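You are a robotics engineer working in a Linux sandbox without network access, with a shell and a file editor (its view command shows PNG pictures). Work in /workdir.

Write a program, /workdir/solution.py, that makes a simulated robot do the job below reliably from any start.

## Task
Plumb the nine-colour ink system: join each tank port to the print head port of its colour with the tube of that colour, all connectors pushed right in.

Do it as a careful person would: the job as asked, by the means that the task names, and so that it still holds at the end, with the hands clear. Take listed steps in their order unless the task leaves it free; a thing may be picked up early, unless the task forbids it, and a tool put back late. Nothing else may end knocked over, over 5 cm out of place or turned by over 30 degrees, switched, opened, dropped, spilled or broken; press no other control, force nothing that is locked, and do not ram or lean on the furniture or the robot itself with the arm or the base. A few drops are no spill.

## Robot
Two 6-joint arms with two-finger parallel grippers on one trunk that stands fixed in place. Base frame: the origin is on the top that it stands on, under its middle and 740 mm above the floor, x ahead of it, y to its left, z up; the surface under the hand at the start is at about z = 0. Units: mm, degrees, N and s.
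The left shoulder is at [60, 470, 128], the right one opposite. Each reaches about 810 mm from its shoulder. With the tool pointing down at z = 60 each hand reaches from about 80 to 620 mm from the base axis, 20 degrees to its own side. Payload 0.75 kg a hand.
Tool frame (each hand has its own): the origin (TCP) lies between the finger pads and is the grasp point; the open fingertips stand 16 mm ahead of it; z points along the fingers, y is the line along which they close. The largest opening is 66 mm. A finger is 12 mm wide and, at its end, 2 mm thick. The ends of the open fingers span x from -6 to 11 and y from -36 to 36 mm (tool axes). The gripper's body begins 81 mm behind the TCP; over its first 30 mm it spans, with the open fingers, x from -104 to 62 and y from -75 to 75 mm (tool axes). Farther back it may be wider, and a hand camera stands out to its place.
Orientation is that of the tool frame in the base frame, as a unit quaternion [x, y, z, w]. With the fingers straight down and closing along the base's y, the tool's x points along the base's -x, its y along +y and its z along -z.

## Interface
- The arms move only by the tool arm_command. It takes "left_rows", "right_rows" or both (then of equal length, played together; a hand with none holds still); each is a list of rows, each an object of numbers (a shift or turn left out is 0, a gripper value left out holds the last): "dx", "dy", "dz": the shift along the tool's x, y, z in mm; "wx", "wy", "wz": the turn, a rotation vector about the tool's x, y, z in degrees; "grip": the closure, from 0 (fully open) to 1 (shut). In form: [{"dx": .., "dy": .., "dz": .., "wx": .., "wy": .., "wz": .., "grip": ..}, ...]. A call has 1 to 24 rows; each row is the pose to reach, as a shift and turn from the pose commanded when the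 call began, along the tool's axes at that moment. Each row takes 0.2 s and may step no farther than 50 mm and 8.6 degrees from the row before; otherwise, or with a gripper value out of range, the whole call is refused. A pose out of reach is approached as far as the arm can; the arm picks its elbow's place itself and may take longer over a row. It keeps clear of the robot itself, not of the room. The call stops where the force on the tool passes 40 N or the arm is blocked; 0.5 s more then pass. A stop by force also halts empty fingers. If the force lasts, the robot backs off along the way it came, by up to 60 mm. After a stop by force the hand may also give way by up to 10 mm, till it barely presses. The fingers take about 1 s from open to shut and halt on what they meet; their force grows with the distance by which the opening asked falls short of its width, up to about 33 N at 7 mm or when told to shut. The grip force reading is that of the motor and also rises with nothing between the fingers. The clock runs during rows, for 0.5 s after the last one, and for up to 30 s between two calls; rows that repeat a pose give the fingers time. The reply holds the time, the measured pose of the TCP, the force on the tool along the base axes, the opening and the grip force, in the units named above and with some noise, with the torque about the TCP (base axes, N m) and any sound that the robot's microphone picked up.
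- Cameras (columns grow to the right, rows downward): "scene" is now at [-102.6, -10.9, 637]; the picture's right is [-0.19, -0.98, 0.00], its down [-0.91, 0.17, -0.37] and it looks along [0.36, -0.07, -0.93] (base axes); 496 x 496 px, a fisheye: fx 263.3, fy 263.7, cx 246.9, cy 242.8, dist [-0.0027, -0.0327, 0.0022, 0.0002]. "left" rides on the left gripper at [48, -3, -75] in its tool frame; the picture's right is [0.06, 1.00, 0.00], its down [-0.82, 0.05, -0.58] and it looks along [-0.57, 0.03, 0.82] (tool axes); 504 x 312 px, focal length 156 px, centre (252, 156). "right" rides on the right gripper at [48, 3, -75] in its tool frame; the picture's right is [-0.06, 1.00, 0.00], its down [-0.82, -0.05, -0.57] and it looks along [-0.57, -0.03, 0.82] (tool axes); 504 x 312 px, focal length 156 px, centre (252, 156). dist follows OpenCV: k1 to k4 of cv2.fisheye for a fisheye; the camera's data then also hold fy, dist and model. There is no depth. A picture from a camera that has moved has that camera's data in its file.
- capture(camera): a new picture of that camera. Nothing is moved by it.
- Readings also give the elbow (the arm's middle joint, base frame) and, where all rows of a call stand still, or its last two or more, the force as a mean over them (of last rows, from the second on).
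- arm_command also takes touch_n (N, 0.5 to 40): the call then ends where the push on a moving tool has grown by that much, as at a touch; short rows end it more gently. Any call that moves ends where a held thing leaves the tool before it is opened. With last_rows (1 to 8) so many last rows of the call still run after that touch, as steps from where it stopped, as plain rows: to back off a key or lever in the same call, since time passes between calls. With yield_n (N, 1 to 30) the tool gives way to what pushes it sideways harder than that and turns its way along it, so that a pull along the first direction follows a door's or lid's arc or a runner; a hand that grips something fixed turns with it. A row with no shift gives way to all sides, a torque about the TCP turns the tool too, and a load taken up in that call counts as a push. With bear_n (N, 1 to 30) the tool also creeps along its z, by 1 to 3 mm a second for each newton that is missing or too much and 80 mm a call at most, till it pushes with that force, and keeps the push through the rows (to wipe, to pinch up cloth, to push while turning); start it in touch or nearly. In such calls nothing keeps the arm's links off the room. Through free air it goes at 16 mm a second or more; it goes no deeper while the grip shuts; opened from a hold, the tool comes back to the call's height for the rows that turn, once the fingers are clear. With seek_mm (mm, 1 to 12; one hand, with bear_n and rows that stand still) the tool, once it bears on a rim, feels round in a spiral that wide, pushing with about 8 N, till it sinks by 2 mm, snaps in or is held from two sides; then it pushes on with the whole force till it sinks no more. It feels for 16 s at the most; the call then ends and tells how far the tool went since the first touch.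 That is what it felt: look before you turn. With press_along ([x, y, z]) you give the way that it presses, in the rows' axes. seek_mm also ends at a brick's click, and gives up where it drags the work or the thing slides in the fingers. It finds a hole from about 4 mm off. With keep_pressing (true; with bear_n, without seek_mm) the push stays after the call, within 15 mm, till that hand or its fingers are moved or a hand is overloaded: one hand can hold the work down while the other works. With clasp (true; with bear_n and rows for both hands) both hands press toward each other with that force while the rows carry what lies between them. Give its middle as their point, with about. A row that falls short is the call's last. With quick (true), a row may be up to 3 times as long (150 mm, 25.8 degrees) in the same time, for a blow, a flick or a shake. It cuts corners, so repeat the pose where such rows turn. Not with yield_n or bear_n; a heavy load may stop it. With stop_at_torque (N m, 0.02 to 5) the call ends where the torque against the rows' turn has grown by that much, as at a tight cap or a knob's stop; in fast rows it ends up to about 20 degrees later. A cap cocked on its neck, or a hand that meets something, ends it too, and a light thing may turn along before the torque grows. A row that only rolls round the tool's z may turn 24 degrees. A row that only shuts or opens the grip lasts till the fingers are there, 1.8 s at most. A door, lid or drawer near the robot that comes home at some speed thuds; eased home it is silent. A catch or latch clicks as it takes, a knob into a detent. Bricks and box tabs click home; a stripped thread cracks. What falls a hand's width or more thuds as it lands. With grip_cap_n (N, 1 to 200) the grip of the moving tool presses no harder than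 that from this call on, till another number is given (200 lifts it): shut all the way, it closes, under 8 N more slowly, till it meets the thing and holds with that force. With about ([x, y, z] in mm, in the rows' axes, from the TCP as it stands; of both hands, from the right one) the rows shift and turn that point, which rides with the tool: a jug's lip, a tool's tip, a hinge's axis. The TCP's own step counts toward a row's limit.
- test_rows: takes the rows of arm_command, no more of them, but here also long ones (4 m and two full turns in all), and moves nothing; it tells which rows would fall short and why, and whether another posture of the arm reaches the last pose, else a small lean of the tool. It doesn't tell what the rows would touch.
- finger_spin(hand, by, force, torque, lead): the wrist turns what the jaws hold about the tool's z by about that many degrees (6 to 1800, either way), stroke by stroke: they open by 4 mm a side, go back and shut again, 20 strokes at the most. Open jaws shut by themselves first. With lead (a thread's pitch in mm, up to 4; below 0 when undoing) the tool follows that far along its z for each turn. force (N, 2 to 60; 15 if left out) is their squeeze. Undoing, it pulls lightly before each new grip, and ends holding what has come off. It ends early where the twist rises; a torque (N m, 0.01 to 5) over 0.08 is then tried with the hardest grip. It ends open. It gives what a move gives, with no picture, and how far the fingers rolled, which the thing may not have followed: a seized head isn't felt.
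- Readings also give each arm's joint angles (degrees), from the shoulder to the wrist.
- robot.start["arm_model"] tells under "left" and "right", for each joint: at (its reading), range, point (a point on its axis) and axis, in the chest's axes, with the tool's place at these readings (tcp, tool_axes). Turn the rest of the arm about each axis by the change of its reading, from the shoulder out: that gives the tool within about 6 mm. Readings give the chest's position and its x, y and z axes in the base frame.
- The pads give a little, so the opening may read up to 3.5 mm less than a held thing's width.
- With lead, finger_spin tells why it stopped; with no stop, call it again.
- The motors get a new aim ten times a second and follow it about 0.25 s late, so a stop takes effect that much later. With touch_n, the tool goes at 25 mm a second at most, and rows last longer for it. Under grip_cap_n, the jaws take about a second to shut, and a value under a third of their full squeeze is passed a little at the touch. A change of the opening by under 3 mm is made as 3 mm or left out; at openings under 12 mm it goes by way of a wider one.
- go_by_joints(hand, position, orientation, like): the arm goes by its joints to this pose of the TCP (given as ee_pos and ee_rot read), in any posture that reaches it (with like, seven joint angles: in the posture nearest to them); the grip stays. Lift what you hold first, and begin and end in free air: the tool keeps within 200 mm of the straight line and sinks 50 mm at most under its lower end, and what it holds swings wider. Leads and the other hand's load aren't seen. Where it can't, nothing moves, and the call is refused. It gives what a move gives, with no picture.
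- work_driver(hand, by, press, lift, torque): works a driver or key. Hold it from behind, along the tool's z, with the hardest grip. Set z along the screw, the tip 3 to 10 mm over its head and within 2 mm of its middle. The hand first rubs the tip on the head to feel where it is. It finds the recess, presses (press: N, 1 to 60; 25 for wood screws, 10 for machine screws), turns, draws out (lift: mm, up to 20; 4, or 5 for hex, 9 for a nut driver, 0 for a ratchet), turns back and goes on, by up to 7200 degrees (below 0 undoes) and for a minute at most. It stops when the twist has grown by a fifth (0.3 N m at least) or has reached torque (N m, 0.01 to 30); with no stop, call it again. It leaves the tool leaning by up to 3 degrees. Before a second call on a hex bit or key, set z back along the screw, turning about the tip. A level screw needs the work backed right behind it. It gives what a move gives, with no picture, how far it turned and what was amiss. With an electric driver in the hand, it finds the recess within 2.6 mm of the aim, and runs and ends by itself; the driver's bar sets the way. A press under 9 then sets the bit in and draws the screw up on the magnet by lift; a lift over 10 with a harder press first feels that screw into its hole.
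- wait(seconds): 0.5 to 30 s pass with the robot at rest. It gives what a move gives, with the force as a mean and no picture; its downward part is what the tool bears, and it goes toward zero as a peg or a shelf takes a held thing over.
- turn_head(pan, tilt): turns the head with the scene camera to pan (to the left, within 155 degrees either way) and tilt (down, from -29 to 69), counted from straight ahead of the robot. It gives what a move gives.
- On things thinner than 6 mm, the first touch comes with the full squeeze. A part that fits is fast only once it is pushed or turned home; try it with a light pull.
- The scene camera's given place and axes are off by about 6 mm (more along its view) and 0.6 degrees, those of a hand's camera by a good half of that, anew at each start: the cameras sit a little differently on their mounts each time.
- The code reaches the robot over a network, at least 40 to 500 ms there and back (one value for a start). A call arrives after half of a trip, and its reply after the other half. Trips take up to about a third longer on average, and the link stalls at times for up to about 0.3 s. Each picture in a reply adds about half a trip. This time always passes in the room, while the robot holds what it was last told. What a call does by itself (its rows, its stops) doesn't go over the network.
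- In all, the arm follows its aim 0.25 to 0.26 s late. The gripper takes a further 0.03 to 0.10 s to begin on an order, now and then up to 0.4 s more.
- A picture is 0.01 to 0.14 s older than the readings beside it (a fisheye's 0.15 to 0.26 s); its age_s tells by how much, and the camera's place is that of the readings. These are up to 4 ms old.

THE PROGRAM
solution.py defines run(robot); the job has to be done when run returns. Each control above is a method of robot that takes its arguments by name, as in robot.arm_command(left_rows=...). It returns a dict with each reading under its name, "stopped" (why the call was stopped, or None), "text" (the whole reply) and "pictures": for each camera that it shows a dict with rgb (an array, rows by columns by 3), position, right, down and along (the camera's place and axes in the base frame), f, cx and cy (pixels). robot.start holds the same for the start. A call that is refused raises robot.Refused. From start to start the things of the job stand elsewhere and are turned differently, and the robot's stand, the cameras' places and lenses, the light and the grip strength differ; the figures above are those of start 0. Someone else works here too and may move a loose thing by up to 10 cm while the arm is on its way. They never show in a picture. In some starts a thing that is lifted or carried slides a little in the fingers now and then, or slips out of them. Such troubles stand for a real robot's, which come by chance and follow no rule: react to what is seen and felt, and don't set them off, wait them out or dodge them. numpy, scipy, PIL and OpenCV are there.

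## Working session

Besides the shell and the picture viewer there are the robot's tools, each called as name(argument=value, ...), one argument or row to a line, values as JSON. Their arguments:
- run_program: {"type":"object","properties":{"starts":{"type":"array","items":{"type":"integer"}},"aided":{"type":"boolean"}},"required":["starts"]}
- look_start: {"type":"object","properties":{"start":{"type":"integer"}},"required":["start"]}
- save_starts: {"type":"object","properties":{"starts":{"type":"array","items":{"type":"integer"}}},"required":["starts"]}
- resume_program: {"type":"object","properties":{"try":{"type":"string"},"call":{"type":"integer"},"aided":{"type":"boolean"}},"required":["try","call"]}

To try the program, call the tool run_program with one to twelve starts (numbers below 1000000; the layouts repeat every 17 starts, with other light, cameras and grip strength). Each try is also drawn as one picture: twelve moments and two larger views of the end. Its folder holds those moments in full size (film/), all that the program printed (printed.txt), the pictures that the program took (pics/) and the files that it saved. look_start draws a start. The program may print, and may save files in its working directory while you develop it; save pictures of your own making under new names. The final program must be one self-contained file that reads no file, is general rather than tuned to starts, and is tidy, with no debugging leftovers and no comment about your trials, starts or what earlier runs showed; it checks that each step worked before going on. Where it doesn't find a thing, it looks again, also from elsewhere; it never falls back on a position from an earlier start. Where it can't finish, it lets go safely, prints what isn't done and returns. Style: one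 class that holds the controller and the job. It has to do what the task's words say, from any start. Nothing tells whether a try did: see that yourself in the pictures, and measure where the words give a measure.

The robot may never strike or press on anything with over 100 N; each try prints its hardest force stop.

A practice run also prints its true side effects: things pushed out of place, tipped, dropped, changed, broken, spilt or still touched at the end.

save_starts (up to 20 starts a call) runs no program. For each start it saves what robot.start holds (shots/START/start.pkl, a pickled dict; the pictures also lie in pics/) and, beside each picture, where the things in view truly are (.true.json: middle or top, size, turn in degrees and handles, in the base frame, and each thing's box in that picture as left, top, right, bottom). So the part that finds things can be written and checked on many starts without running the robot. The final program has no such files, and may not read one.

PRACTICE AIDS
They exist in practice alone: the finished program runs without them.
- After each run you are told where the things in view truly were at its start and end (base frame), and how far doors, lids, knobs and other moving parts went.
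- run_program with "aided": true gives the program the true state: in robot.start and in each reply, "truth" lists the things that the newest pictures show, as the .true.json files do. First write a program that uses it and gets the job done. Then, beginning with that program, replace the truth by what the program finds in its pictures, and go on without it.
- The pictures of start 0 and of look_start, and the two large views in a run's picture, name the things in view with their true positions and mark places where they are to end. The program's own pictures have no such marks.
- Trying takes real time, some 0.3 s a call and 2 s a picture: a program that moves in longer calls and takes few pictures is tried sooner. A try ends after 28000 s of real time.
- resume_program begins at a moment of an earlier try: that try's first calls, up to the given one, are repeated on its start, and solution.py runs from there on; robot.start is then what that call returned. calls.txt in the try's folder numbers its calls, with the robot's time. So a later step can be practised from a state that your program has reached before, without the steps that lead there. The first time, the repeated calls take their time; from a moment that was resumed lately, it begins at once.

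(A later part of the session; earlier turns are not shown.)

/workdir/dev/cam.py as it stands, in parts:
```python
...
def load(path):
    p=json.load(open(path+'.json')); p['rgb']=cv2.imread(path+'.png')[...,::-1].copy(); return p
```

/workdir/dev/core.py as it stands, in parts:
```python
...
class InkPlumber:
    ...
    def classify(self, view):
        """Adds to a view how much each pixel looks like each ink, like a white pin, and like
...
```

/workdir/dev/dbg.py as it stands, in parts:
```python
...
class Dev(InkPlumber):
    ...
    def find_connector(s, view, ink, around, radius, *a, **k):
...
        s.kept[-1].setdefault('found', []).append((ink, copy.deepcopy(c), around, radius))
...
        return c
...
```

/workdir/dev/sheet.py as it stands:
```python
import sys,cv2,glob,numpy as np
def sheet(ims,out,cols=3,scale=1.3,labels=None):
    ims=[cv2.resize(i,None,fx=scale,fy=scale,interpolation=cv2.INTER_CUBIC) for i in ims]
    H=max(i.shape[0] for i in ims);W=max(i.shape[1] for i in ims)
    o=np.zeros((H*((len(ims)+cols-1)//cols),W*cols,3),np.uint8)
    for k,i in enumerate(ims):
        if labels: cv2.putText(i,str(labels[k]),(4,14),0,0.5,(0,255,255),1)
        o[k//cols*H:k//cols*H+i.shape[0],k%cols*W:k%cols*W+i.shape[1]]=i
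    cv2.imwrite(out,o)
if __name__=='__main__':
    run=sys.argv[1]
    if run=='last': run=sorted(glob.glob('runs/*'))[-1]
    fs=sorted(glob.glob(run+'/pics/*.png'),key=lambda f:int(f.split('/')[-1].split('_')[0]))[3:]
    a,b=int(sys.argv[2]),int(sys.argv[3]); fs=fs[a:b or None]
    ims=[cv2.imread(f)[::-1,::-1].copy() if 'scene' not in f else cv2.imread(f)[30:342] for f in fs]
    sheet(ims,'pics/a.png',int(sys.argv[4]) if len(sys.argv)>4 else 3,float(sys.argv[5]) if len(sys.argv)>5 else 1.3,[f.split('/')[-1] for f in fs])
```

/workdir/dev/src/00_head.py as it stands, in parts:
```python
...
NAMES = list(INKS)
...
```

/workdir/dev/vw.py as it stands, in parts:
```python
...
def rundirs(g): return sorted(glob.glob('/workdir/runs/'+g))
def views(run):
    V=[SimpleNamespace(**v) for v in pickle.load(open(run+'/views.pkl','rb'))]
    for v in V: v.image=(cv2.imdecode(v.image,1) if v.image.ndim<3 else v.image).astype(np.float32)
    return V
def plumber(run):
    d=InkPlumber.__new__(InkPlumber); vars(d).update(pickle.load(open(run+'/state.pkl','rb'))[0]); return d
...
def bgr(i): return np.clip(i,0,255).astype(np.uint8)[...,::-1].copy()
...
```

```bash
cd /workdir; cat dev/src/50_grasp.py
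```

```text
    # ---------------------------------------------------------------- grasping

    def hits_panel(self, pose):
        """Whether the hand would touch a panel, what stands behind it or what is plugged into it."""
        corners = np.r_[grid([-104, -20, 62], [-75, 0, 75], [-81, -111]), grid([-12, 12], [-38, 38], [-45]),
                        grid([-12, 18], [-22, 22], [-20]), grid([-1, 10], [-13, 13], [16])]
        for server, height in zip(self.arms, (135, 85)):
            origin, frame = self.panel_pose(server)
            x, y, z = ((corners @ pose[1].T + pose[0] - origin) @ frame).T
            hits = (np.abs(y) < 4.5 * server.panel.pitch + 25) & ((x > -3) & (z < 72) | (x > 8) & (z < height + 6))
            for ink in server.plugged:
                across = (self.port(server, ink)[0] - origin) @ frame[:, 1]
                hits |= (np.abs(y - across) < 28) & (x > -42) & (z < 58)
            if hits.any():
                return True
        return False

    @staticmethod
    def seat(lean=0):
        """The pose in the tool's frame of a connector that is taken with a fingertip on the table."""
        lie, lean = posture(0, TILT).T, np.radians(abs(lean))
        depth = (RADIUS - (SNUG / 2 + 2) * np.sin(lean)) / np.cos(lean)
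        return [9.2, 0, 16] + lie @ [9.5, 0, depth], lie

    def grasp_at(self, thing, swing, lean):
        """The tool's pose around a thing on the table. The swing is by how far it faces another way."""
        axes = posture(thing.yaw + swing, TILT, lean)
        middle, lie = self.seat(lean)
        return thing.place - 5 * yawed(thing.yaw)[:, 0] - axes @ (middle - 5 * lie[:, 0]), axes

    def can_grasp(self, arm, thing, grasp):
        pose = self.grasp_at(thing, *grasp)
        return (not self.hits_panel(pose) and self.reaches(arm, pose) and self.reaches(arm, raised(pose, 40))
                and self.clears_robot(arm, pose))

    def plan_grasp(self, arm, connector):
        """The straightest swing and lean with which a connector can be taken from behind, if any."""
        grasps = grid([0, -8, 8, -16, 16, -24, 24], np.arange(-24, 25, 6))
        grasps = grasps[np.abs(grasps).sum(1).argsort(kind='stable')].tolist()
        return next((grasp for grasp in grasps if self.can_grasp(arm, connector, grasp)), None)

    def sidesteps(self, view, connector, lean):
        """Pairs of how much lies under the fingers and how far a connector is pushed aside, best first."""
        across = np.arange(-30, 31.)
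        taken = self.on_table(view, view.taken, [*connector.place[:2], connector.yaw],
                              grid(np.arange(-12, 5, 2), across), 3).reshape(-1, len(across)).mean(0)
        taken[(np.abs(across) < 9) | (across * lean > 0) & (abs(lean) > 10)] = 0
        return sorted((taken[np.abs(across - step) < 14].sum() + abs(step) / 16, step)
                      for step in (0, -8, 8, -14, 14))

    def close_on(self, arm, thing, grasp, steps=(0,)):
        """Goes down around a thing till a finger is on the table, and closes on it. It is first
        pushed aside by one of the steps, and by the next if a finger comes down on something."""
        place, axes = self.grasp_at(thing, *grasp)
        slant = posture(thing.yaw + grasp[0], 0, grasp[1])[:, 2]
        aside = yawed(thing.yaw)[:, 1]
        table = np.median(arm.table[-3:] or [1.5])
        above = lambda height, step=0: (place + UP * table + slant / slant[2] * height + step * aside, axes)
        self.glide(arm, above(32), above(22), gain=1, grip=SNUG + abs((grasp[0] + 90) % 180 - 90) / 4)
        self.glide(arm, above(9))
        before = 0
        for step in steps:
            if step != before:
                self.move(arm, above(7.5, before), above(7.5, step))
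            before = step
            for below in (2.5, 5, 7.5):
                self.move(arm, above(-below, step))
                excess = self.tool(arm)[0][2] - place[2] - table
                if excess > 1.3 - below:
                    break
            self.note('down', step, '%.1f' % (table + excess))
            if excess < 2.8:
                arm.table.append(table + excess)
                break
        self.relax(arm)
        self.set_grip(arm, 0)
        self.note('closed', 'table %.1f' % (table + excess), arm.width, arm.squeeze)
        arm.held = SimpleNamespace(origin=above(excess, step), sure=abs(excess) < 2.8, lifted=above(32, step))

    def hold(self, arm, ink, lean=0):
        """Starts a record of how a connector sits in the fingers. The heights at which they have
        met the table tell how much farther from the camera they are than they seem."""
        middle, lie = self.seat(lean)
        arm.held.ink, arm.held.change = ink, np.zeros(5)
        arm.held.seat = middle - lie[:, 2] * np.median(arm.table[:3] or [1.5]), lie

    def take_connector(self, arm, ink, connector, fussy):
        """Takes up a connector, or returns False if it is out of reach or, when fussy, hemmed in."""
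        grasp = self.plan_grasp(arm, connector)
        if grasp is None:
            return False
        self.travel(arm, raised(self.grasp_at(connector, *grasp), 40), grip=OPENING)
        view, yaw = self.classify(self.look(arm)), connector.yaw
        connector = self.find_connector(view, ink, connector.place, 30)
        if connector is None or connector.score < FAINT:
            raise Setback('its connector is not where it was')
        arm.known[ink] = connector
        if abs((connector.yaw - yaw + 180) % 360 - 180) > 40:
            raise Setback('its connector lies another way than it seemed')
        grasp = self.plan_grasp(arm, connector)
        if grasp is None or connector.score < CLEAR:
            return False
        shifted = lambda step: lying(*(connector.place + step * yawed(connector.yaw)[:, 1])[:2], connector.yaw)
        steps = [(crowd, step) for crowd, step in self.sidesteps(view, connector, grasp[1])
                 if not self.hits_panel(self.grasp_at(shifted(step), *grasp))]
        self.note('steps', np.array(steps[:2]).ravel())
        if fussy and steps[0][0] > 2.5:
            return False
        self.close_on(arm, connector, grasp, [step for _, step in steps[:2]])
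        if not (10 < arm.width < 14 and arm.squeeze > 12):
            raise Setback('the fingers missed its connector')
        self.hold(arm, ink, grasp[1])
        self.move(arm, arm.held.lifted, raised(arm.held.lifted, 45))
        return True

    def free_spots(self, arm, ink, connector):
        """Places to lay a connector down, those that are bare and near first."""
        view = self.look_down(arm, (340, 100 + 280 * arm.side))
        poses = grid(np.arange(240., 401, 20), 100 + arm.side * np.arange(160, 401, 20), [70 * arm.side])
        room = grid(np.arange(-40, 25, 4), np.arange(-28, 29, 4))
        cost = (15 * self.on_table(view, view.taken, poses, room, 3).mean((1, 2))
                + np.linalg.norm(poses[:, :2] - connector.place[:2], axis=1) / 150
                + (poses[:, 0] < 270) / 2)
        return [lying(*pose, score=0) for pose in poses[cost.argsort()]]

    def plan_shift(self, arm, ink, connector):
        """Where and how to take a connector's tube, and where to lay that piece and the connector."""
        spots = self.free_spots(arm, ink, connector)
        view = self.look_down(arm, connector.place - 50 * yawed(connector.yaw)[:, 0])
        path, shows = self.trace_tube(view, ink, connector)
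        lengths = 26 + 8 * np.arange(len(path))
        flanks = self.on_table(view, view.taken, path, grid(np.arange(-14, 5, 3), [-12, -9, -6, 6, 9, 12]), 3)
        cost = lengths / 100 + 8 * flanks.mean((1, 2)) - shows
        other = self.other(arm)
        for i in cost.argsort():
            piece = lying(*path[i])
            for grasp in ([0, 0], [180, 0]):
                if lengths[i] < 40 or shows[i] < .35 or not self.can_grasp(arm, piece, grasp):
                    continue
                roll = lambda thing: self.solve(arm, self.grasp_at(thing, *grasp), arm.neutral)[0][5]
                for spot in spots[:40]:
                    goal = lying(*(spot.place - lengths[i] * yawed(spot.yaw)[:, 0])[:2], spot.yaw)
                    span = np.linalg.norm(goal.place - self.port(other, ink)[0]) * (ink in other.plugged)
                    if (span + lengths[i] < TUBE - 50 and abs(roll(goal) - roll(piece)) < 2.6
                            and self.can_grasp(arm, goal, grasp) and self.can_grasp(arm, spot, [0, 0])):
                        self.note('shift', lengths[i], path[i], grasp, '%.1f' % cost[i], spot.place[:2])
                        return piece, grasp, goal, spot
        return None

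    def shift_by_tube(self, arm, ink, connector):
        """Carries a connector by its tube to a bare spot where the hand can get at it."""
        plan = self.plan_shift(arm, ink, connector)
        if plan is None:
            return
        piece, grasp, goal, spot = plan
        self.travel(arm, raised(self.grasp_at(piece, *grasp), 40), grip=OPENING)
        view = self.classify(self.look(arm))
        colour = cv2.GaussianBlur(view.inks[..., ink], (0, 0), 2)
        poses = grid(np.arange(-14, 14.1, .5), np.arange(-15, 16, 3))
        poses = np.c_[piece.place[:2] + np.outer(poses[:, 0], yawed(piece.yaw)[:2, 1]), piece.yaw + poses[:, 1]]
        shows = self.on_table(view, colour, poses, grid(np.arange(-20, 12, 3), [0]), 3).mean((1, 2))
        self.note('tube', poses[shows.argmax()], '%.2f' % shows.max())
        if shows.max() < .3:
            raise Setback('its tube is not where it was')
        self.close_on(arm, lying(*poses[shows.argmax()]), grasp)
        if not 1.5 < arm.width < 7:
            raise Setback('the fingers missed its tube')
        pose = raised(self.grasp_at(goal, *grasp), np.median(arm.table[-3:] or [1.5]))
        self.travel(arm, raised((pose[0] + 40 * yawed(goal.yaw)[:, 0], pose[1]), 60), raised(pose, 3))
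        arm.known[ink] = spot
        self.let_go(arm)

    def fetch(self, arm, ink):
        """Takes up the arm's end of a tube, after laying it better if need be."""
        for attempt in range(4):
            if self.take_connector(arm, ink, self.locate(arm, ink), fussy=attempt == 0):
                return
            if attempt < 3:
                self.shift_by_tube(arm, ink, arm.known[ink])
        raise Setback('the hand cannot get at its connector')

    def let_go(self, arm):
        """Puts whatever the hand carries back on the table, and lifts the empty hand."""
        held, arm.held = arm.held, None
        with suppress(Setback):
            if held and arm.width > 1.5 and self.tool(arm)[0][2] > held.origin[0][2] + 15:
                self.travel(arm, raised(held.origin, 20), raised(held.origin, 2))
        self.set_grip(arm, SNUG + 1)
        pose = self.tool(arm)
        with suppress(Setback):
            self.move(arm, raised(pose, max(0, 95 - pose[0][2])))
```

```bash
cd /workdir; cat dev/src/60_plug.py dev/src/70_job.py; cat dev/dbg.py dev/full.py dev/s.py
```

```text
    # ---------------------------------------------------------------- plugging in

    @staticmethod
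    def held_points(held, points, change=None):
        """Points of the held connector in the tool's frame. A change is its shift along,
        across and up, and the degrees by which its pin points up and to the left."""
        change = (held.change if change is None else change)[..., None, :]
        along, across, up = np.moveaxis(np.asarray(points, float) + [4.5, 0, 0], -1, 0)
        pitch, yaw = np.radians(change[..., 3]), np.radians(change[..., 4])
        local = np.stack([along * np.cos(pitch) - up * np.sin(pitch) - 4.5, across + along * yaw,
                          along * np.sin(pitch) + up * np.cos(pitch)], -1) + change[..., :3]
        return held.seat[0] + local @ held.seat[1].T

    def measure_held(self, view):
        """Finds how the connector sits in the fingers from its pin and the outline of its rear."""
        arm, held = view.arm, view.arm.held
        tool = self.true_chain(arm, view.q)
        camera = tool[1].T @ (view.pose[0] - tool[0]), tool[1].T @ view.pose[1]
        logs = np.log(cv2.GaussianBlur(view.image, (0, 0), .6) + 6)
        lacking = np.log(1.1 / RGB[held.ink])
        white = logs @ (lacking / lacking.sum()).astype(np.float32)
        pin = np.r_[grid([0], [-1.2, 0, 1.2], [0]), grid([0], [-1.2, 1.2], [-2.6, 2.6]),
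                    grid([0], [-3.8, 3.8], [0])] + [12.3, 0, 4.3]
        angles = np.radians(np.r_[np.linspace(-60, -10, 5), np.linspace(190, 240, 5)])
        rim = np.c_[0 * angles, np.cos(angles), np.sin(angles)]
        at = lambda image, points, changes: sample(
            image, project(view, self.held_points(held, points, changes), camera))

        def evidence(changes):
            levels = at(white, pin, changes)[..., 0]
            inner, outer = (at(logs, rim * radius - [14.3, 0, 0], changes) for radius in (5.2, 7.3))
            edge = np.linalg.norm(outer - inner, axis=-1)
            return levels[:, :3].mean(1) - levels[:, 3:].mean(1), np.sqrt(edge).mean(1)

        spread = np.array([2.5, .5, .5, 1.5, 1.5])

        def score(changes):
            blob, edge = evidence(changes)
            return 30 * np.log(np.maximum(blob, 0) + .1) + 30 * np.log(edge) - 2 * np.log1p((changes / spread) ** 2 / 3).sum(1)

        held.change = self.search(score, spread * [1, 1.5, 2, 2, 1], 9)
        held.evidence = [value[0] for value in evidence(held.change[None])]

    def measure_port(self, view, ink):
        """The true middle of a port, where the picture shows its dark hole in a light ring."""
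        place, axes = self.port(view.arm, ink)
        angles = np.linspace(0, 2 * np.pi, 20, endpoint=False)
        circle = np.c_[0 * angles, np.cos(angles), np.sin(angles)]
        logs = np.log(cv2.GaussianBlur(view.image.mean(-1), (0, 0), .6) + 10)

        def score(shifts):
            middles = np.c_[0 * shifts[:, 0], shifts][:, None]
            ring, hole = (sample(logs, project(view, place + (middles + circle * radius) @ axes.T))[..., 0]
                          for radius in (3.5, 2.1))
            return np.tanh(ring - hole).mean(1)

        shifts = grid(*[np.arange(-4, 4.1, .4)] * 2)
        shift = shifts[score(shifts).argmax()]
        shift = shift + self.search(lambda trials: score(shift + trials), [.3, .3], 3)
        self.hole = shift, score(shift[None])[0]
        return place + axes @ [0, *shift] if score(shift[None])[0] > .25 and np.abs(shift).max() < 2.5 else place

    def tip_at(self, arm, port):
        """Where the held pin's tip is in a port's frame."""
        place, axes = self.tool(arm)
        return (place + axes @ self.held_points(arm.held, [[TIP, 0, 0]])[0] - port.place) @ port.axes

    def facing(self, arm, port, depth, side=0, up=0):
        """The tool's pose that puts the pin's tip at a place in a port's frame."""
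        axes = port.axes @ posture(0, np.clip(TILT - arm.held.change[3], 15, 34), port.lean)
        tip = self.held_points(arm.held, [[TIP, 0, 0]])[0]
        return port.place + port.axes @ [depth, side, up] - axes @ tip, axes

    def take_aim(self, arm, port):
        """Looks at the pin and the port from close by."""
        self.glide(arm, self.facing(arm, port, -14))
        if arm.width < 9:
            raise Setback('its connector slipped out of the fingers')
        view = self.look(arm)
        self.sight_panel(view, NAMES[arm.held.ink], (1.5, .7))
        self.measure_held(view)
        port.place = self.measure_port(view, arm.held.ink)

    def feel_depth(self, arm, port):
        """Touches the panel above the port with the pin. That tells how far the pin is from the
        camera, which no picture can."""
        self.glide(arm, self.facing(arm, port, -12, up=11))
        for depth in np.arange(-9, 10, 1.5):
            self.move(arm, self.facing(arm, port, depth, up=11))
            reached = self.tip_at(arm, port)[0]
            self.note('feel', depth, self.tip_at(arm, port), arm.force)
            if depth - reached > 1.8:
                break
        self.move(arm, self.facing(arm, port, reached - 23, up=5))
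        middle, lie = arm.held.seat
        ray = self.held_points(arm.held, [[TIP, 0, 0]])[0] - arm.mount[0]
        arm.held.seat, arm.held.sure = (middle - ray / (ray @ lie[:, 0]) * (reached - .3), lie), True
        self.note('felt', '%.1f' % reached)
        self.move(arm, self.facing(arm, port, -21))

    def press(self, arm, port, forces):
        """Pushes along the port with growing forces, and tells whether the connector snapped in."""
        across = self.tip_at(arm, port)[1:]
        for force in forces:
            pose = self.facing(arm, port, self.tip_at(arm, port)[0] + 1, *across)
            reply = self.push(arm, pose, force * port.axes[:, 0])
            self.note('push', force, self.tip_at(arm, port), arm.force, heard(reply, 'snap'))
            if heard(reply, 'snap') or reply['stopped']:
                break
        return heard(reply, 'snap')

    def insert(self, arm, port, side, up, most):
        """Sets the pin into the hole and, if it enters, pushes with up to most newtons."""
        self.glide(arm, self.facing(arm, port, -7.5, side, up))
        for depth in (-4, -2.5):
            miss = self.glide(arm, self.facing(arm, port, depth, side, up)) @ port.axes
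            self.note('before', self.tip_at(arm, port))
            if np.linalg.norm(miss[1:]) < .6 or miss[0] > 1.6:
                break
        if heard(self.move(arm, self.facing(arm, port, 2, side, up)), 'snap'):
            return True
        first = self.tip_at(arm, port)[0]
        self.note('tap', self.tip_at(arm, port), arm.force)
        return self.press(arm, port, (6, 11)) or (
            self.tip_at(arm, port)[0] - first > 1.4 and self.press(arm, port, range(15, most + 1, 4)))

    def approach(self, arm, ink):
        """A port, with the least lean of the hand at which the arm can push into it."""
        place, axes = self.port(arm, ink)
        port = SimpleNamespace(place=place, axes=axes, lean=0)
        while abs(port.lean) < 45 and not self.reaches(arm, self.facing(arm, port, 22, up=5)):
            port.lean -= 5 * arm.side
        port.slant = axes @ posture(0, 0, port.lean)[:, 2]
        return port

    def leave(self, arm, port):
        """Opens just enough to clear the connector and its neighbours, and lifts the hand away."""
        arm.held = None
        self.set_grip(arm, SNUG + 1)
        place, axes = self.tool(arm)
        self.move(arm, *((place - rise * port.slant - back * port.axes[:, 0], axes)
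                         for rise, back in ((25, 4), (65, 20))), hold=0)

    def plug(self, arm, ink):
        """Carries the held connector to its port, pushes it home and lets go of it."""
        port = self.approach(arm, ink)
        self.travel(arm, self.facing(arm, port, -32, up=25), self.facing(arm, port, -32))
        self.glide(arm, self.facing(arm, port, -23), gain=1)
        for attempt, (side, up) in enumerate(((0, 0), (0, 0), (0, 1.3), (0, -1.3), (1.3, 0), (-1.3, 0))):
            trim = arm.trim
            self.take_aim(arm, port)
            if not arm.held.sure:
                self.feel_depth(arm, port)
                self.take_aim(arm, port)
            if arm.held.change[0] + (arm.held.seat[0] - self.seat()[0]) @ arm.held.seat[1][:, 0] < -6:
                raise Setback('its connector has slid back in the fingers')
            home = self.insert(arm, port, side, up, 31 if attempt else 23)
            self.relax(arm)
            if home:
                arm.plugged.add(ink)
                self.leave(arm, port)
                return
            arm.trim, arm.held.sure = trim, attempt not in (0, 3)
            self.move(arm, self.facing(arm, port, -23))
        raise Setback('its pin does not go into the port')

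    def reseat(self, arm, ink):
        """Takes hold of a plugged connector and pushes again. Tells whether it had come loose."""
        arm.held = SimpleNamespace()
        self.hold(arm, ink)
        port = self.approach(arm, ink)
        pose = self.facing(arm, port, 7)
        over = lambda rise: (pose[0] - rise * port.slant, pose[1])
        try:
            self.travel(arm, over(60), grip=SNUG + 1)
            self.glide(arm, over(35), over(22), gain=1)
            self.glide(arm, pose)
            self.set_grip(arm, 0)
            self.note('reseat', NAMES[ink], arm.width)
            if arm.width < 9:
                arm.plugged.remove(ink)
                return True
            loose = self.press(arm, port, (11, 17, 23))
            self.relax(arm)
            return loose
        finally:
            self.leave(arm, port)

    def note(self, *words):
        pass

    # ---------------------------------------------------------------- the job

    def prepare(self):
        self.robot.turn_head(pan=15, tilt=50)
        self.robot.wait(seconds=.5)
        self.left.panel, self.right.panel = self.find_panels(self.look())
        for arm in self.arms:
            self.calibrate(arm)
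            self.survey(arm)

    def park(self, arm):
        with suppress(Setback):
            self.travel(arm, (np.array([280, 100 + 330 * arm.side, 200]), posture(0, 0)))

    def order_of_work(self):
        """Tubes nearest to the panels first; of each, first the end that is within reach and
        whose move disturbs the other end least."""
        def cost(arm, ink):
            far = self.other(arm).known.get(ink)
            if far is None or ink not in arm.known:
                return 1000 * (ink not in arm.known)
            span = np.linalg.norm(self.port(arm, ink)[0] - far.place)
            return abs(span - 510) + 500 * (self.plan_grasp(arm, arm.known[ink]) is None)

        ahead = lambda ink: np.mean([arm.known[ink].place[0] for arm in self.arms if ink in arm.known] or [0])
        for ink in sorted(range(9), key=ahead, reverse=True):
            arms = [arm for arm in self.arms if ink not in arm.plugged]
            for arm in sorted(arms, key=lambda arm: cost(arm, ink) if len(arms) > 1 else 0):
                yield arm, ink

    def connect(self, arm, ink):
        for _ in range(3):
            try:
                self.fetch(arm, ink)
                self.plug(arm, ink)
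                break
            except Setback as setback:
                self.note('SETBACK', setback)
                self.troubles[arm.name, ink] = setback
                self.let_go(arm)
        self.park(arm)

    def mend(self):
        """After the sound of a connector coming loose, tries them, starting where the hand was."""
        while self.pops:
            where = self.pops.pop()
            ports = sorted(((arm, ink) for arm in self.arms for ink in arm.plugged),
                           key=lambda port: np.linalg.norm(self.port(*port)[0] - where))
            for arm, ink in ports:
                loose = False
                with suppress(Setback):
                    loose = self.reseat(arm, ink)
                self.park(arm)
                if loose:
                    break

    def do_job(self):
        self.prepare()
        for _ in range(3):
            for arm, ink in self.order_of_work():
                self.connect(arm, ink)
                self.mend()
        self.look()


def run(robot):
    InkPlumber(robot).do_job()
import pickle, time, traceback, copy
np.set_printoptions(precision=1, suppress=True, linewidth=220)
def say(*a): print(*a, file=open('notes.txt', 'a'))
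class Spy:
    def __init__(s, robot):
        s.r = robot; s.start = robot.start; s.Refused = robot.Refused; s.n = 0; s.last = robot.start; s.truth = robot.start.get('truth')
    def __getattr__(s, name):
        def f(**kw):
            t = time.time(); r = getattr(s.r, name)(**kw); s.n += 1
            if 'clock' in r: s.last = r
            if r.get('truth'): s.truth = r['truth']
            o = {k: (len(v) if 'rows' in k else v) for k, v in kw.items()}
            extra = ' | '.join(l for l in r['text'].split('\n') if not l.startswith(('clock', 'left_', 'right_', 'stops so far', 'chest', 'head pan', 'truth', 'left joints', 'right joints'))) if name != 'capture' else ''
            say('#%d' % s.n, name, o, 't', r.get('clock'), 'real %.1f' % (time.time()-t), extra[:400])
            if extra and name == 'arm_command' and extra != 'heard: snap': say('>', s.n, 'TEXT', extra[:300])
            return r
        return f
class Dev(InkPlumber):
    def __init__(s, robot, path=None):
        s.kept = []; s.stage = ''; s.ink = None
        if path: s.robot = Spy(robot); s.restore('/workdir/runs/'+path)
        else: super().__init__(Spy(robot))
    def command(s, arm, aims, grip=None, **kw):
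        q0 = arm.q; r = super().command(arm, aims, grip, **kw)
        rec = dict(n=s.robot.n, arm=arm.name, q0=q0, q=arm.q, aim=s.solve(arm, aims[-1], arm.q, s.chain)[0], rows=len(aims), t=r['clock'], stopped=r['stopped'], w=arm.width, stage=s.stage,
                   W=np.r_[r[arm.name+'_wrist_force'], r[arm.name+'_torque']], known=arm.anchored)
        pickle.dump(rec, open('rec.pkl', 'ab')); return r
    def note(s, *a): say('>', s.robot.n, *a)
    def move(s, arm, *poses, **kw):
        r = super().move(arm, *poses, **kw)
        p, R = s.tool(arm)
        say('   ', arm.name, 'at', p, 'err', p-poses[-1][0], np.degrees(turn_of(R@poses[-1][1].T)), 'F', arm.force, 'w', arm.width, 'way', arm.way.astype(int), 'trim', arm.trim)
        return r
    def look(s, arm=None):
        v = super().look(arm)
        import sys
        a = arm and copy.deepcopy(SimpleNamespace(**{k: x for k, x in vars(arm).items() if k != 'sightings'}))
        s.kept.append(dict(vars(v), arm=a, image=cv2.imencode('.png', v.image.astype(np.uint8))[1], n=s.robot.n, tool=arm and s.tool(arm), truth=s.robot.truth, by=sys._getframe(1).f_code.co_name, ink=s.ink, stage=s.stage))
        return v
    def sight_panel(s, view, label, *a, **k):
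        ok = super().sight_panel(view, label, *a, **k)
        if ok: f = view.arm.sightings[label]; say('    sight', f.support, f.change, view.arm.errors)
        else: s.note('sight failed')
        return ok
    def find_connector(s, view, ink, around, radius, *a, **k):
        c = super().find_connector(view, ink, around, radius, *a, **k)
        s.kept[-1].setdefault('found', []).append((ink, copy.deepcopy(c), around, radius))
        if s.stage: s.note('found', radius, c and '%.2f %d %d %d' % (c.score, *c.place[:2], c.yaw))
        return c
    def plan_grasp(s, *a, **k):
        o = super().plan_grasp(*a, **k)
        if s.stage and (o is None or o[:2] != [0, 0]): s.note('grasp', o)
        return o
    def measure_held(s, view, *a, **k):
        r = super().measure_held(view, *a, **k); h = view.arm.held
        s.kept[-1]['held'] = copy.deepcopy(h); s.kept[-1]['pose'] = view.pose
        s.note('held', h.change, np.round(100*np.array(h.evidence)).astype(int)); return r
    def measure_port(s, view, ink):
        r = super().measure_port(view, ink); s.kept[-1]['port'] = (r, s.port(view.arm, ink)[1]); s.note('hole', s.hole[0], '%.2f' % s.hole[1]); return r
    def trace_tube(s, view, *a):
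        r = super().trace_tube(view, *a); s.kept[-1]['path'] = r; return r
    def connect(s, arm, ink, *a, **k):
        s.dump(); s.ink = ink; s.stage = 'c'; s.note('=====', arm.name, NAMES[ink], 't', s.robot.last['clock'])
        r = super().connect(arm, ink, *a, **k); s.save(); s.stage = ''; return r
    def state(s): return {k: v for k, v in vars(s).items() if k not in ('robot', 'kept', 'overview')}
    def dump(s, name=None):
        pickle.dump((s.state(), s.robot.n), open('state%s.pkl' % (s.robot.n if name is None else name), 'wb'))
    def restore(s, path):
        st, n = pickle.load(open(path, 'rb')); vars(s).update(st); s.robot.n = n
        for a in s.arms:
            a.table = [t for t in a.table if t < 4.5]
        vars(s).setdefault('pops', []); vars(s).setdefault('troubles', {})
    def save(s): pickle.dump(s.kept, open('views.pkl', 'wb'))
    def finish(s): s.save(); s.dump('')
def guarded(d, f):
    try: f(d)
    except Exception: traceback.print_exc(); say(traceback.format_exc())
    d.finish()
def run(robot): guarded(Dev(robot), Dev.do_job)
import sys,re,glob
# s.py glob [all] : one line per connection
allc=len(sys.argv)>2 and sys.argv[2]=='all'
for r in sorted(glob.glob('/workdir/runs/'+sys.argv[1]),key=lambda r:(r.split('_start')[0],int(r.split('start')[1]))):
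    L=[l.strip()[2:] for l in open(r+'/notes.txt') if l.startswith('> ')]
    C=[];cur=None
    for l in L:
        n,l=l.split(' ',1); l=re.sub(r'\s+',' ',l).replace('[ ','[').replace(' ]',']')
        if l.startswith('====='): w=l.split(); cur=dict(name=w[1][0].upper()+' '+w[2],n=n,ev=[],bad=False,ok=False,taps=0); C.append(cur); continue
        if cur is None:
            if not l.startswith('TEXT stops'): print('   pre',n,l[:100])
            continue
        ev=cur['ev']; w=l.split()
        if l.startswith('found'):
            if w[1]=='30': ev.append('@%s(%s)'%(n,' '.join(w[2:])))
            elif w[2]=='None' or float(w[2])<.6: ev.append('look(%s)'%' '.join(w[2:]))
        elif l.startswith('grasp'):
            g='g'+l[6:].replace(', 22]',']').replace(' ','').replace('.0','')
            if ev and ev[-1].startswith('@'): ev.append(g)
        elif l.startswith('closed'): ev.append('t%s'%w[w.index('table')+1]+('' if 11.3<float(w[-2])<12.8 else ' w'+w[-2]))
        elif l.startswith('held'):
            v=re.findall(r'-?[\d.]+',l); ev.append('h(%s %s %s)'%(v[0],v[2],v[3]))
        elif l.startswith('hole'):
            if float(w[-1])<.25: ev.append('nohole')
        elif l.startswith('tap'): cur['taps']+=1; ev.append('tap'+re.findall(r'-?[\d.]+',l)[0])
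        elif l.startswith('push'):
            v=re.findall(r'-?[\d.]+',l)
            if l.endswith('True'): ev.append('SNAP%s:%s'%(v[0],v[1])); cur['ok']=True; cur['snap']=(float(v[0]),float(v[1]))
            elif v[0] in('11','27','32'): ev.append('p%s:%s'%(v[0],v[1]))
        elif l.startswith('SETBACK'): ev.append('!%s %s!'%(n,l[8:])); cur['bad']=True
        elif l.startswith('TEXT'):
            t=re.sub(r'stops so far: \d+, the hardest at \d+ N ?\|? ?','',l[5:]).replace('heard: snap','').strip(' |')
            if t: ev.append('<%s %s>'%(n,t[:70])); cur['bad']=True
        elif l.startswith(('before','lean')): pass
        else: ev.append('%s:%s'%(n,l[:60])); cur['bad']=True
    good=[c for c in C if c['ok'] and not c['bad'] and c['taps']==1]
    done={c['name'] for c in C if c['ok']}
    print('##',r.split('/')[-1],'done',len(done),'clean',len(good),'snap depth',' '.join('%s%.1f'%(c['name'][0],c['snap'][1]) for c in good) if allc else '')
    for c in C:
        if c not in good or (len(sys.argv)>2 and sys.argv[2]=='full'): print(c['n'],c['name'],' '.join(c['ev']))
```

```bash
cd /workdir/dev; cat lib.py; cat t14.py; cat fv.py; cat cv.py; cat t15.py t16.py; ls ../runs | tail -30; ls ../shots; nproc; free -g
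```

```text
def truth(d, name, near):
    T = d.robot.truth; T = T['things'] if isinstance(T, dict) else T
    T = [t for t in T if t['name'] == name+' tube connector']
    return min(T, key=lambda t: np.linalg.norm(np.array(t['centre'])-near), default=None)
def pick(d, arm, ink, guess, yaw, tilt=22, lean=0, at=-6):
    p = np.array([*guess, 0.])
    d.move(arm, (p+[0,0,70], posture(yaw, 0)), grip=66)
    s, x, y, yaw = d.find_connector(d.look(arm), ink, p, (25, 25), np.arange(yaw-20, yaw+21, 2)); say('found', s, x, y, yaw, truth(d, NAMES[ink], p))
    R = posture(yaw, tilt, lean); C = np.array([x, y, 6.]); ax = yawed(yaw)[:, 0]
    P = C+ax*at+[0,0,-5.5]-R@[9.2,0,16]-ax*5
    d.move(arm, (P+[0,0,25], R), grip=22); d.look(arm)
    d.move(arm, (P+[0,0,6], R)); d.settle(arm, (P, R), .8, 3); d.look(arm)
    r = d.set_grip(arm, 0); say('closed', arm.width, r[arm.name+'_grasp_force'], d.tool(arm)[0]); d.look(arm); say(truth(d, NAMES[ink], p))
    p, Q = d.tool(arm); tip, axis = Q.T@(C+18*ax-p), Q.T@ax; tip[1] = axis[1] = 0; say('tip', tip, axis)
    d.move(arm, (P+[0,0,60], R)); d.look(arm); t = truth(d, NAMES[ink], p); say(t)
    return tip, axis
def front(d, arm, ink, tip, gap, tilt=22, lean=0, up=0):
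    p, F = d.port(arm, ink); R = F@posture(0, tilt, lean)
    return p-F[:,0]*gap+UP*up-R@tip, R
from vw import *
out=[];ims=[];L=[]
for run in rundirs('020*'):
    d=plumber(run); K=pickle.load(open(run+'/views.pkl','rb'))
    for k,v in enumerate(K):
        if not(v['stage'] and v.get('found')): continue
        ink=v['ink']; name=v['arm'].name; old=v['found'][0][1]
        v=SimpleNamespace(**v); v.image=cv2.imdecode(v.image,1).astype(np.float32)
        arm=d.left if name=='left' else d.right; v.arm=arm
        for a in d.arms: a.plugged={ink}
        d.classify(v); c=d.find_connector(v,ink,*v.found[0][2:])
        if c is None or c.score<1.05: print(run[-1],v.n,v.by[:4],NAMES[ink],c and '%.2f'%c.score,old and '%.2f'%old.score,end=' | ')
        if v.by=='hover' and c and c.score>.87:
            R=v.tool[1]; lean=np.degrees(np.arcsin((yawed(c.yaw).T@R)[1,2]))
            st=d.sidesteps(v,c,lean)
            if st[0][1] or st[0][0]>.3:
                S=2.6; X,Y=np.meshgrid(np.arange(25,-35,-1/S),np.arange(32,-32,-1/S),indexing='ij'); px=project(v,c.place+np.dstack([X,Y,0*X-3.5])@yawed(c.yaw).T)
                im=sample(v.image,px); im=bgr(255*(im/np.percentile(im,99.5)).clip(0,1)**.8)
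                for side in(-1,1): cv2.rectangle(im,(int((32-st[0][1]+side*9.5-1)*S),int(25*S)),(int((32-st[0][1]+side*9.5+1)*S),int(35*S)),(255,0,255),1)
                ims.append(im); L.append('%s:%d %d %.1f'%(run[-1],v.n,st[0][1],st[0][0]))
sheet(ims,'/workdir/pics/a.png',9,1,L)
from vw import *
# fv.py cols scale run:n run:n-m ... : views with detections drawn
ims=[];L=[];cache={}
for a in sys.argv[3:]:
    r,n=a.split(':'); n=[int(x) for x in n.split('-')]; run=rundirs(r)[0]
    if run not in cache: cache[run]=pickle.load(open(run+'/views.pkl','rb'))
    for v in cache[run]:
        if not n[0]<=v['n']<=n[-1]: continue
        v=SimpleNamespace(**v); v.image=cv2.imdecode(v.image,1).astype(np.float32); S=float(sys.argv[2])
        im=cv2.resize(bgr(v.image),None,fx=S,fy=S,interpolation=cv2.INTER_CUBIC)
        for ink,c,around,rad in getattr(v,'found',[]):
            if c:
                P=project(v,c.place+np.array([[-22,-11,0],[10,-11,0],[22,0,0],[10,11,0],[-22,11,0]])@yawed(c.yaw).T)
                cv2.polylines(im,[np.rint((P+.5)*S).astype(np.int32)],True,(255,0,255),1)
        im=im[::-1,::-1].copy() if v.arm else im[:int(312*S)]
        if v.arm: im=im[int(40*S):]
        ims.append(im); L.append('%s:%d %s'%(run.split('start')[1],v.n,NAMES[v.ink] if v.ink is not None else ''))
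sheet(ims,'/workdir/pics/a.png',int(sys.argv[1]),1,L)
from vw import *
# cv.py cols scale run:n ... : ortho crop round the detection
ims=[];L=[];cache={}
for a in sys.argv[3:]:
    r,n=a.split(':'); n=int(n); run=rundirs(r)[0]
    if run not in cache: cache[run]=pickle.load(open(run+'/views.pkl','rb'))
    v=SimpleNamespace(**[v for v in cache[run] if v['n']==n][0]); v.image=cv2.imdecode(v.image,1).astype(np.float32); S=float(sys.argv[2])
    c=v.found[0][1]
    X,Y=np.meshgrid(np.arange(35,-45,-1/S),np.arange(35,-35,-1/S),indexing='ij')
    im=sample(v.image,project(v,c.place+np.dstack([X,Y,0*X])@yawed(c.yaw).T)); im=bgr(255*(im/np.percentile(im,99.5)).clip(0,1)**.8)
    cv2.rectangle(im,(int(28.5*S),int(28*S)),(int(41.5*S),int(53*S)),(255,0,255),1)
    ims.append(im); L.append('%s:%d %s %.2f'%(run.split('start')[1],n,NAMES[v.ink],c.score))
sheet(ims,'/workdir/pics/a.png',int(sys.argv[1]),1,L)
from vw import *
out=pickle.load(open('/tmp/det.pkl','rb')); ims=[];L=[];cache={}
sel=[o for o in out if not o['ok'] and o['ink'] in (0,1) and o['c'].score>.74]
for o in sorted(sel,key=lambda o:-o['c'].score)[:21]:
    run='/workdir/runs/020_start'+o['run']
    if run not in cache: cache[run]=pickle.load(open(run+'/views.pkl','rb'))
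    v=SimpleNamespace(**[v for v in cache[run] if v['n']==o['n']][0]); v.image=cv2.imdecode(v.image,1).astype(np.float32); S=2.8; c=o['c']
    X,Y=np.meshgrid(np.arange(35,-45,-1/S),np.arange(35,-35,-1/S),indexing='ij')
    im=sample(v.image,project(v,c.place+np.dstack([X,Y,0*X])@yawed(c.yaw).T)); im=bgr(255*(im/np.percentile(im,99.5)).clip(0,1)**.8)
    cv2.rectangle(im,(int(28.5*S),int(28*S)),(int(41.5*S),int(53*S)),(255,0,255),1)
    ims.append(im); L.append('%s:%d %s %.2f'%(o['run'],o['n'],NAMES[o['ink']],c.score))
sheet(ims,'/workdir/pics/a.png',7,1,L)
from vw import *
out=pickle.load(open('/tmp/det.pkl','rb')); cache={}
np.set_printoptions(precision=2)
sel=[o for o in out if o['ink'] in (0,1) and (o['ok'] or o['c'].score>.79 and o['c'].parts[5]>.5)]
R=[]
for o in sel:
    run='/workdir/runs/020_start'+o['run']
    if run not in cache: cache[run]=pickle.load(open(run+'/views.pkl','rb'))
    v=SimpleNamespace(**[v for v in cache[run] if v['n']==o['n']][0]); v.image=cv2.imdecode(v.image,1).astype(np.float32); c=o['c']
    P=np.r_[c.place[:2],c.yaw][None]; L=v.image.mean(-1); at=lambda pts: InkPlumber.on_table(v,L,P,pts)[0,:,0]
    body=at(grid(np.linspace(-15,4,8),np.linspace(-5,5,7))); pin=at(grid(np.linspace(9,22,8),[-1,0,1])); tab=at(grid(np.linspace(-16,16,8),[-15,-12,12,15]))
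    R.append((o['ink'],o['ok'],o['run'],o['n'],o['by'][:4],np.percentile(body,[25,50,75])/np.median(tab),np.percentile(body,[25,50])/np.percentile(pin,90),c.shares[:2]))
for ink in (0,1):
    A=np.array([np.r_[r[5],r[6],r[7]] for r in R if r[0]==ink and r[1]]); print(NAMES[ink],len(A)); print(np.percentile(A,[0,10,50,90,100],axis=0))
for r in R:
    if not r[1]: print(r)
006_start8
007_start0
007_start1
008_start0
008_start1
008_start3
009_start0
010_start0
011_start0
012_start0
013_start0
014_start0
015_start0
016_start0
016_start1
016_start3
017_start0
017_start1
017_start3
018_start0
019_start0
019_start1
019_start3
020_start0
020_start1
020_start2
020_start3
020_start4
020_start7
021_start0
0
1
10
11
12
13
14
15
16
2
3
4
5
6
7
8
9
2
               total        used        free      shared  buff/cache   available
Mem:               3           0           3           0           0           3
Swap:              0           0           0
```

```bash
cd /workdir/dev; cat vw.py; cat > t17.py <<'E'
from vw import *
# class maps for chosen views
ims=[];L=[]
for a in sys.argv[1:]:
    r,n,ink=a.split(':'); run=rundirs(r)[0]; d=plumber(run); K=pickle.load(open(run+'/views.pkl','rb')); ink=NAMES.index(ink)
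    v=SimpleNamespace(**[v for v in K if v['n']==int(n)][0]); v.image=cv2.imdecode(v.image,1).astype(np.float32)
    v.arm=d.left if v.arm.name=='left' else d.right
    for x in d.arms: x.plugged={ink}
    d.classify(v); c=d.find_connector(v,ink,*v.found[0][2:]); print(a,c)
    ims+= [bgr(v.image)[::-1,::-1][60:], bgr(255*np.dstack([v.inks[...,0],v.inks[...,1],v.inks[...,-1]]))[::-1,::-1][60:]]; L+=[a,'R black G grey B white']
sheet(ims,'/workdir/pics/a.png',2,1.5,L)
E
python3 t17.py 020_start0:289:black 020_start4:522:black 020_start3:150:grey 020_start7:231:grey
```

```text
import sys,pickle,glob; sys.path.insert(0,'/workdir/dev')
from core import *
from sheet import sheet
np.set_printoptions(precision=1,suppress=True,linewidth=220)
def rundirs(g): return sorted(glob.glob('/workdir/runs/'+g))
def views(run):
    V=[SimpleNamespace(**v) for v in pickle.load(open(run+'/views.pkl','rb'))]
    for v in V: v.image=(cv2.imdecode(v.image,1) if v.image.ndim<3 else v.image).astype(np.float32)
    return V
def plumber(run):
    d=InkPlumber.__new__(InkPlumber); vars(d).update(pickle.load(open(run+'/state.pkl','rb'))[0]); return d
def ortho(v,x0,x1,y0,y1,z=7,s=1):
    X,Y=np.meshgrid(np.arange(x1,x0,-1/s),np.arange(y1,y0,-1/s),indexing='ij')
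    return sample(v.image,project(v,np.dstack([X,Y,X*0+z])))
def bgr(i): return np.clip(i,0,255).astype(np.uint8)[...,::-1].copy()
def up(v): return bgr(v.image[::-1,::-1] if v.arm else v.image[60:372])

def recs(run):
    f=open(run+'/rec.pkl','rb'); R=[]
    while True:
        try: R.append(SimpleNamespace(**pickle.load(f)))
        except EOFError: return R
def bare(s=0):
    return InkPlumber(SimpleNamespace(start=pickle.load(open('/workdir/shots/%d/start.pkl'%s,'rb'))))
020_start0:289:black namespace(place=array([273.9, 544.9,   6.5]), yaw=np.float64(177.060120819159), score=np.float64(0.566584066690026))
020_start4:522:black namespace(place=array([239.6, 476.9,   6.5]), yaw=np.float64(93.97212367791906), score=np.float64(0.7012243204496521))
020_start3:150:grey namespace(place=array([389.5, 373.1,   6.5]), yaw=np.float64(89.18802284681419), score=np.float64(0.8422993248928001))
020_start7:231:grey namespace(place=array([372.8, -65.1,   6.5]), yaw=np.float64(-90.89472528758039), score=np.float64(0.8650920192279052))
```

View /workdir/pics/a.png

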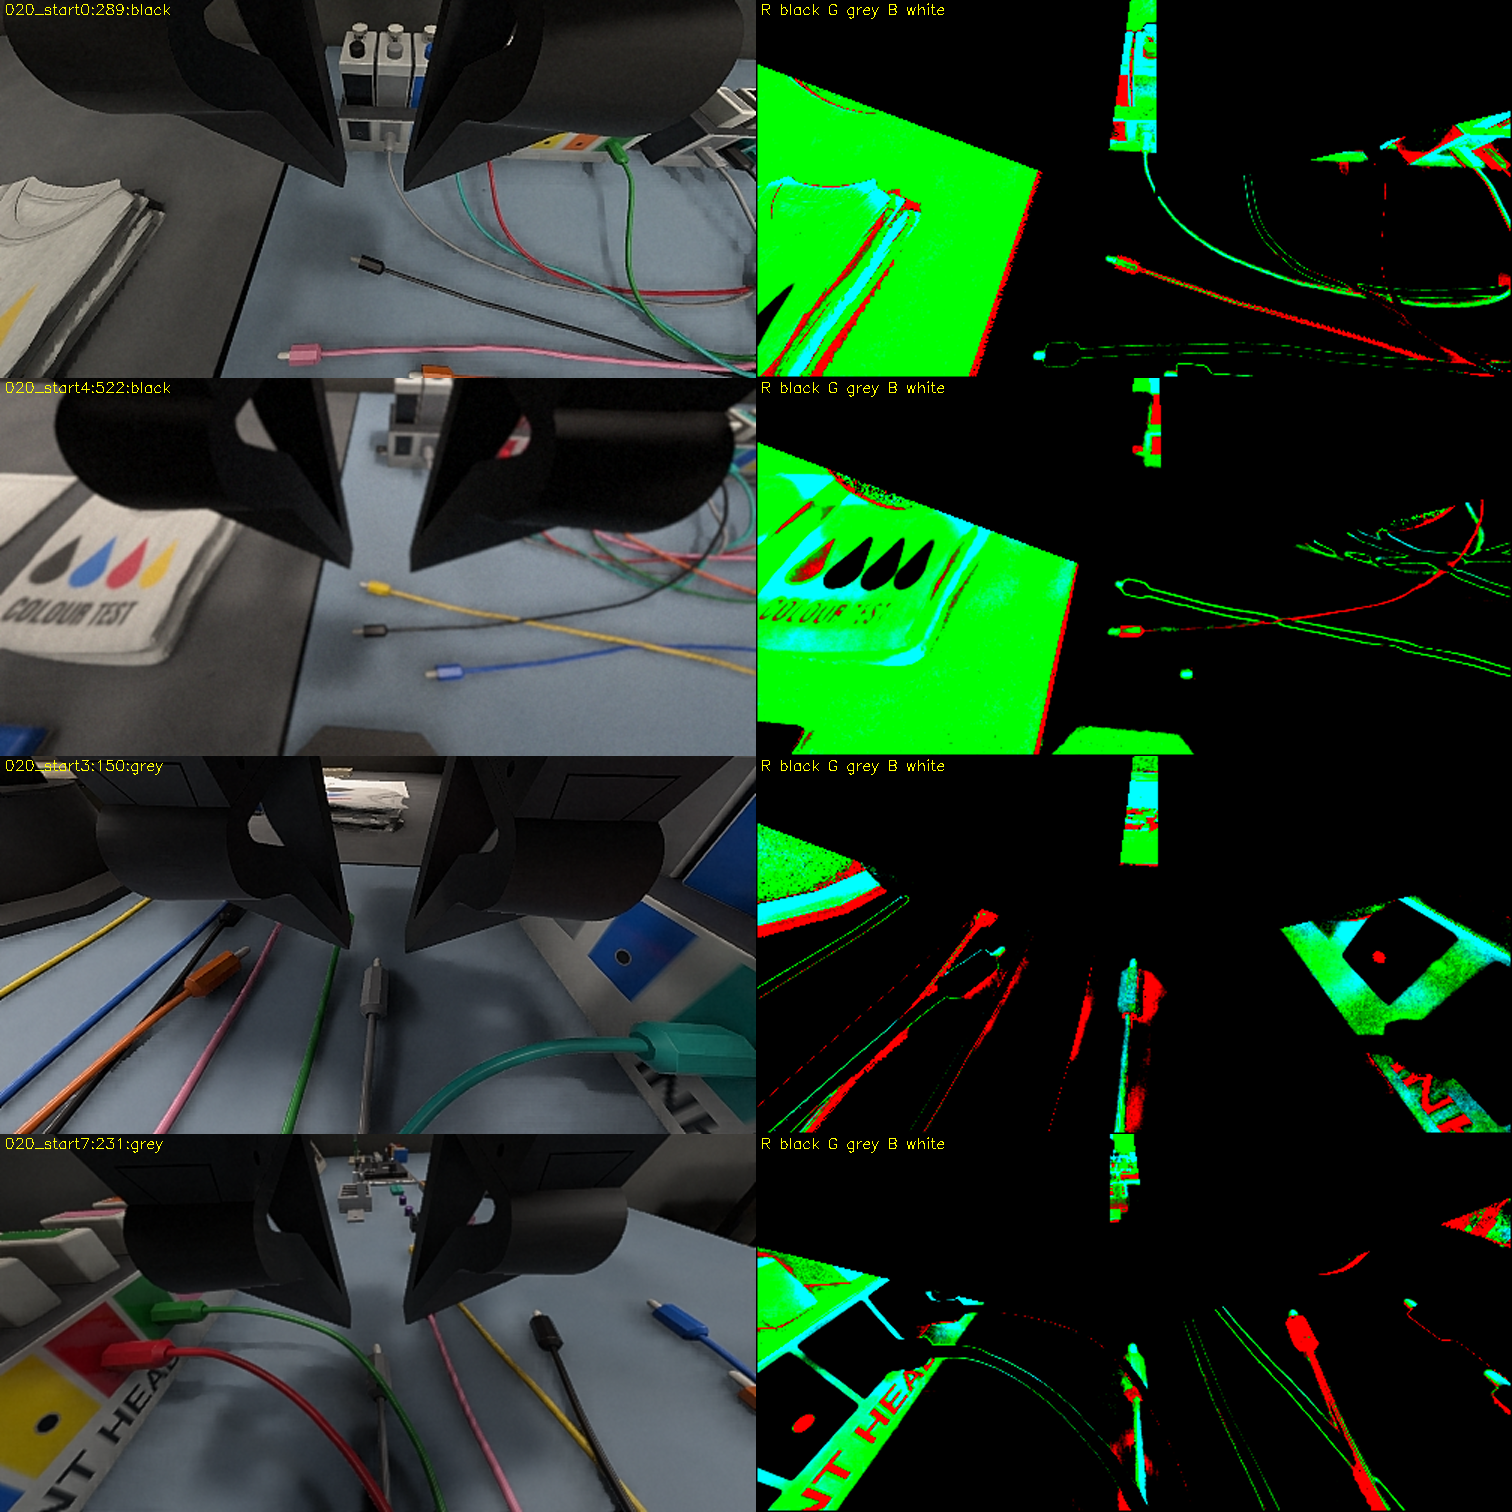

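```bash
cd /workdir/dev; ls -la /tmp/det.pkl; python3 t16.py; cat t12.py; cat t11.py | head -40
```

```text
-rw-r--r-- 1 agent agent 255862 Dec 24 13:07 /tmp/det.pkl
black 22
[[0.08 0.12 0.18 0.04 0.07 0.61 0.  ]
 [0.09 0.15 0.2  0.06 0.08 0.69 0.  ]
 [0.2  0.27 0.32 0.11 0.16 0.89 0.08]
 [0.34 0.47 0.58 0.22 0.33 0.99 0.31]
 [0.41 0.53 0.74 0.31 0.41 1.   0.46]]
grey 22
[[0.37 0.7  0.86 0.17 0.32 0.   0.58]
 [0.66 0.8  0.98 0.34 0.39 0.   0.75]
 [0.86 1.   1.14 0.51 0.6  0.   0.96]
 [1.12 1.26 1.34 0.71 0.75 0.01 1.  ]
 [1.23 1.32 1.42 0.75 0.79 0.09 1.  ]]
(1, np.False_, '0', 180, 'look', array([0.25, 0.48, 0.86]), array([0.15, 0.29]), array([0.5 , 0.49], dtype=float32))
(0, False, '0', 257, 'look', array([0.48, 0.54, 0.57]), array([0.22, 0.25]), array([0.61, 0.5 ], dtype=float32))
(1, np.False_, '1', 155, 'look', array([0.37, 0.62, 0.84]), array([0.28, 0.47]), array([0.27, 0.63], dtype=float32))
(1, False, '2', 209, 'hove', array([0.32, 0.78, 1.25]), array([0.09, 0.21]), array([0.24, 0.56], dtype=float32))
(1, False, '3', 148, 'look', array([1.  , 1.25, 1.35]), array([0.64, 0.81]), array([0.08, 0.8 ], dtype=float32))
(1, False, '3', 150, 'hove', array([0.87, 1.38, 1.51]), array([0.32, 0.51]), array([0.05, 0.51], dtype=float32))
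(0, False, '3', 299, 'look', array([0.42, 0.47, 0.55]), array([0.26, 0.29]), array([0.8 , 0.32], dtype=float32))
(0, False, '3', 301, 'hove', array([0.2 , 0.28, 0.61]), array([0.13, 0.18]), array([0.7 , 0.32], dtype=float32))
(0, False, '3', 301, 'hove', array([0.2 , 0.25, 0.61]), array([0.13, 0.16]), array([0.73, 0.28], dtype=float32))
from vw import *
for run in rundirs('020*'):
  R=recs(run); d=plumber(run)
  import re
  bad=[int(m) for m in re.findall(r'> (\d+) TEXT[^\n]*out of reach',open(run+'/notes.txt').read())]
  for r in R:
    if r.n in bad and r.n+1 not in bad: print(run[-6:],r.n,r.arm,np.degrees(r.q),np.degrees(r.aim),d.chain(d.left,r.q)[0],d.chain(d.left,r.aim)[0])
print(np.degrees(d.left.limits))
from vw import *
ims=[];L=[]
for run in rundirs('016*'):
  d=plumber(run); last=None
  for v in views(run):
    if not hasattr(v,'held'): continue
    key=tuple(v.held.origin[0])
    if key==last: continue
    last=key
    p,R=d.true_chain(v.arm,v.q)[:2]; h=v.held
    # picture on the plane a=-15 of the fitted connector, pitch removed about the pin
    tip=d.held_points(h,[[12.3,0,4.3]])[0]; cam=R.T@(v.pose[0]-p); ray=tip-cam
    loc=lambda x:(x-h.grasp[0])@h.grasp[1]
    t=(4.3-loc(cam)[2])/(ray@h.grasp[1])[2]; along=loc(cam+t*ray)[0]-12.3
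    h.change=np.array([along,h.change[1],0,0,0])
    U,V=np.meshgrid(np.arange(10,-10,-.1),np.arange(10,-12,-.1))
    P=d.held_points(h,np.c_[U.ravel()*0-15,U.ravel(),V.ravel()])@R.T+p
    im=sample(v.image,project(v,P.reshape(*U.shape,3))); im=bgr(255*(im/np.percentile(im,99.5)).clip(0,1)**.8)
    cv2.circle(im,(100,100),65,(0,0,255),1); ims.append(im); L.append('%s:%d %.1f %.1f'%(run[-1],v.n,along,h.grasp[0][2]))
sheet(ims[:27],'pics/a.png',9,1,L)
```

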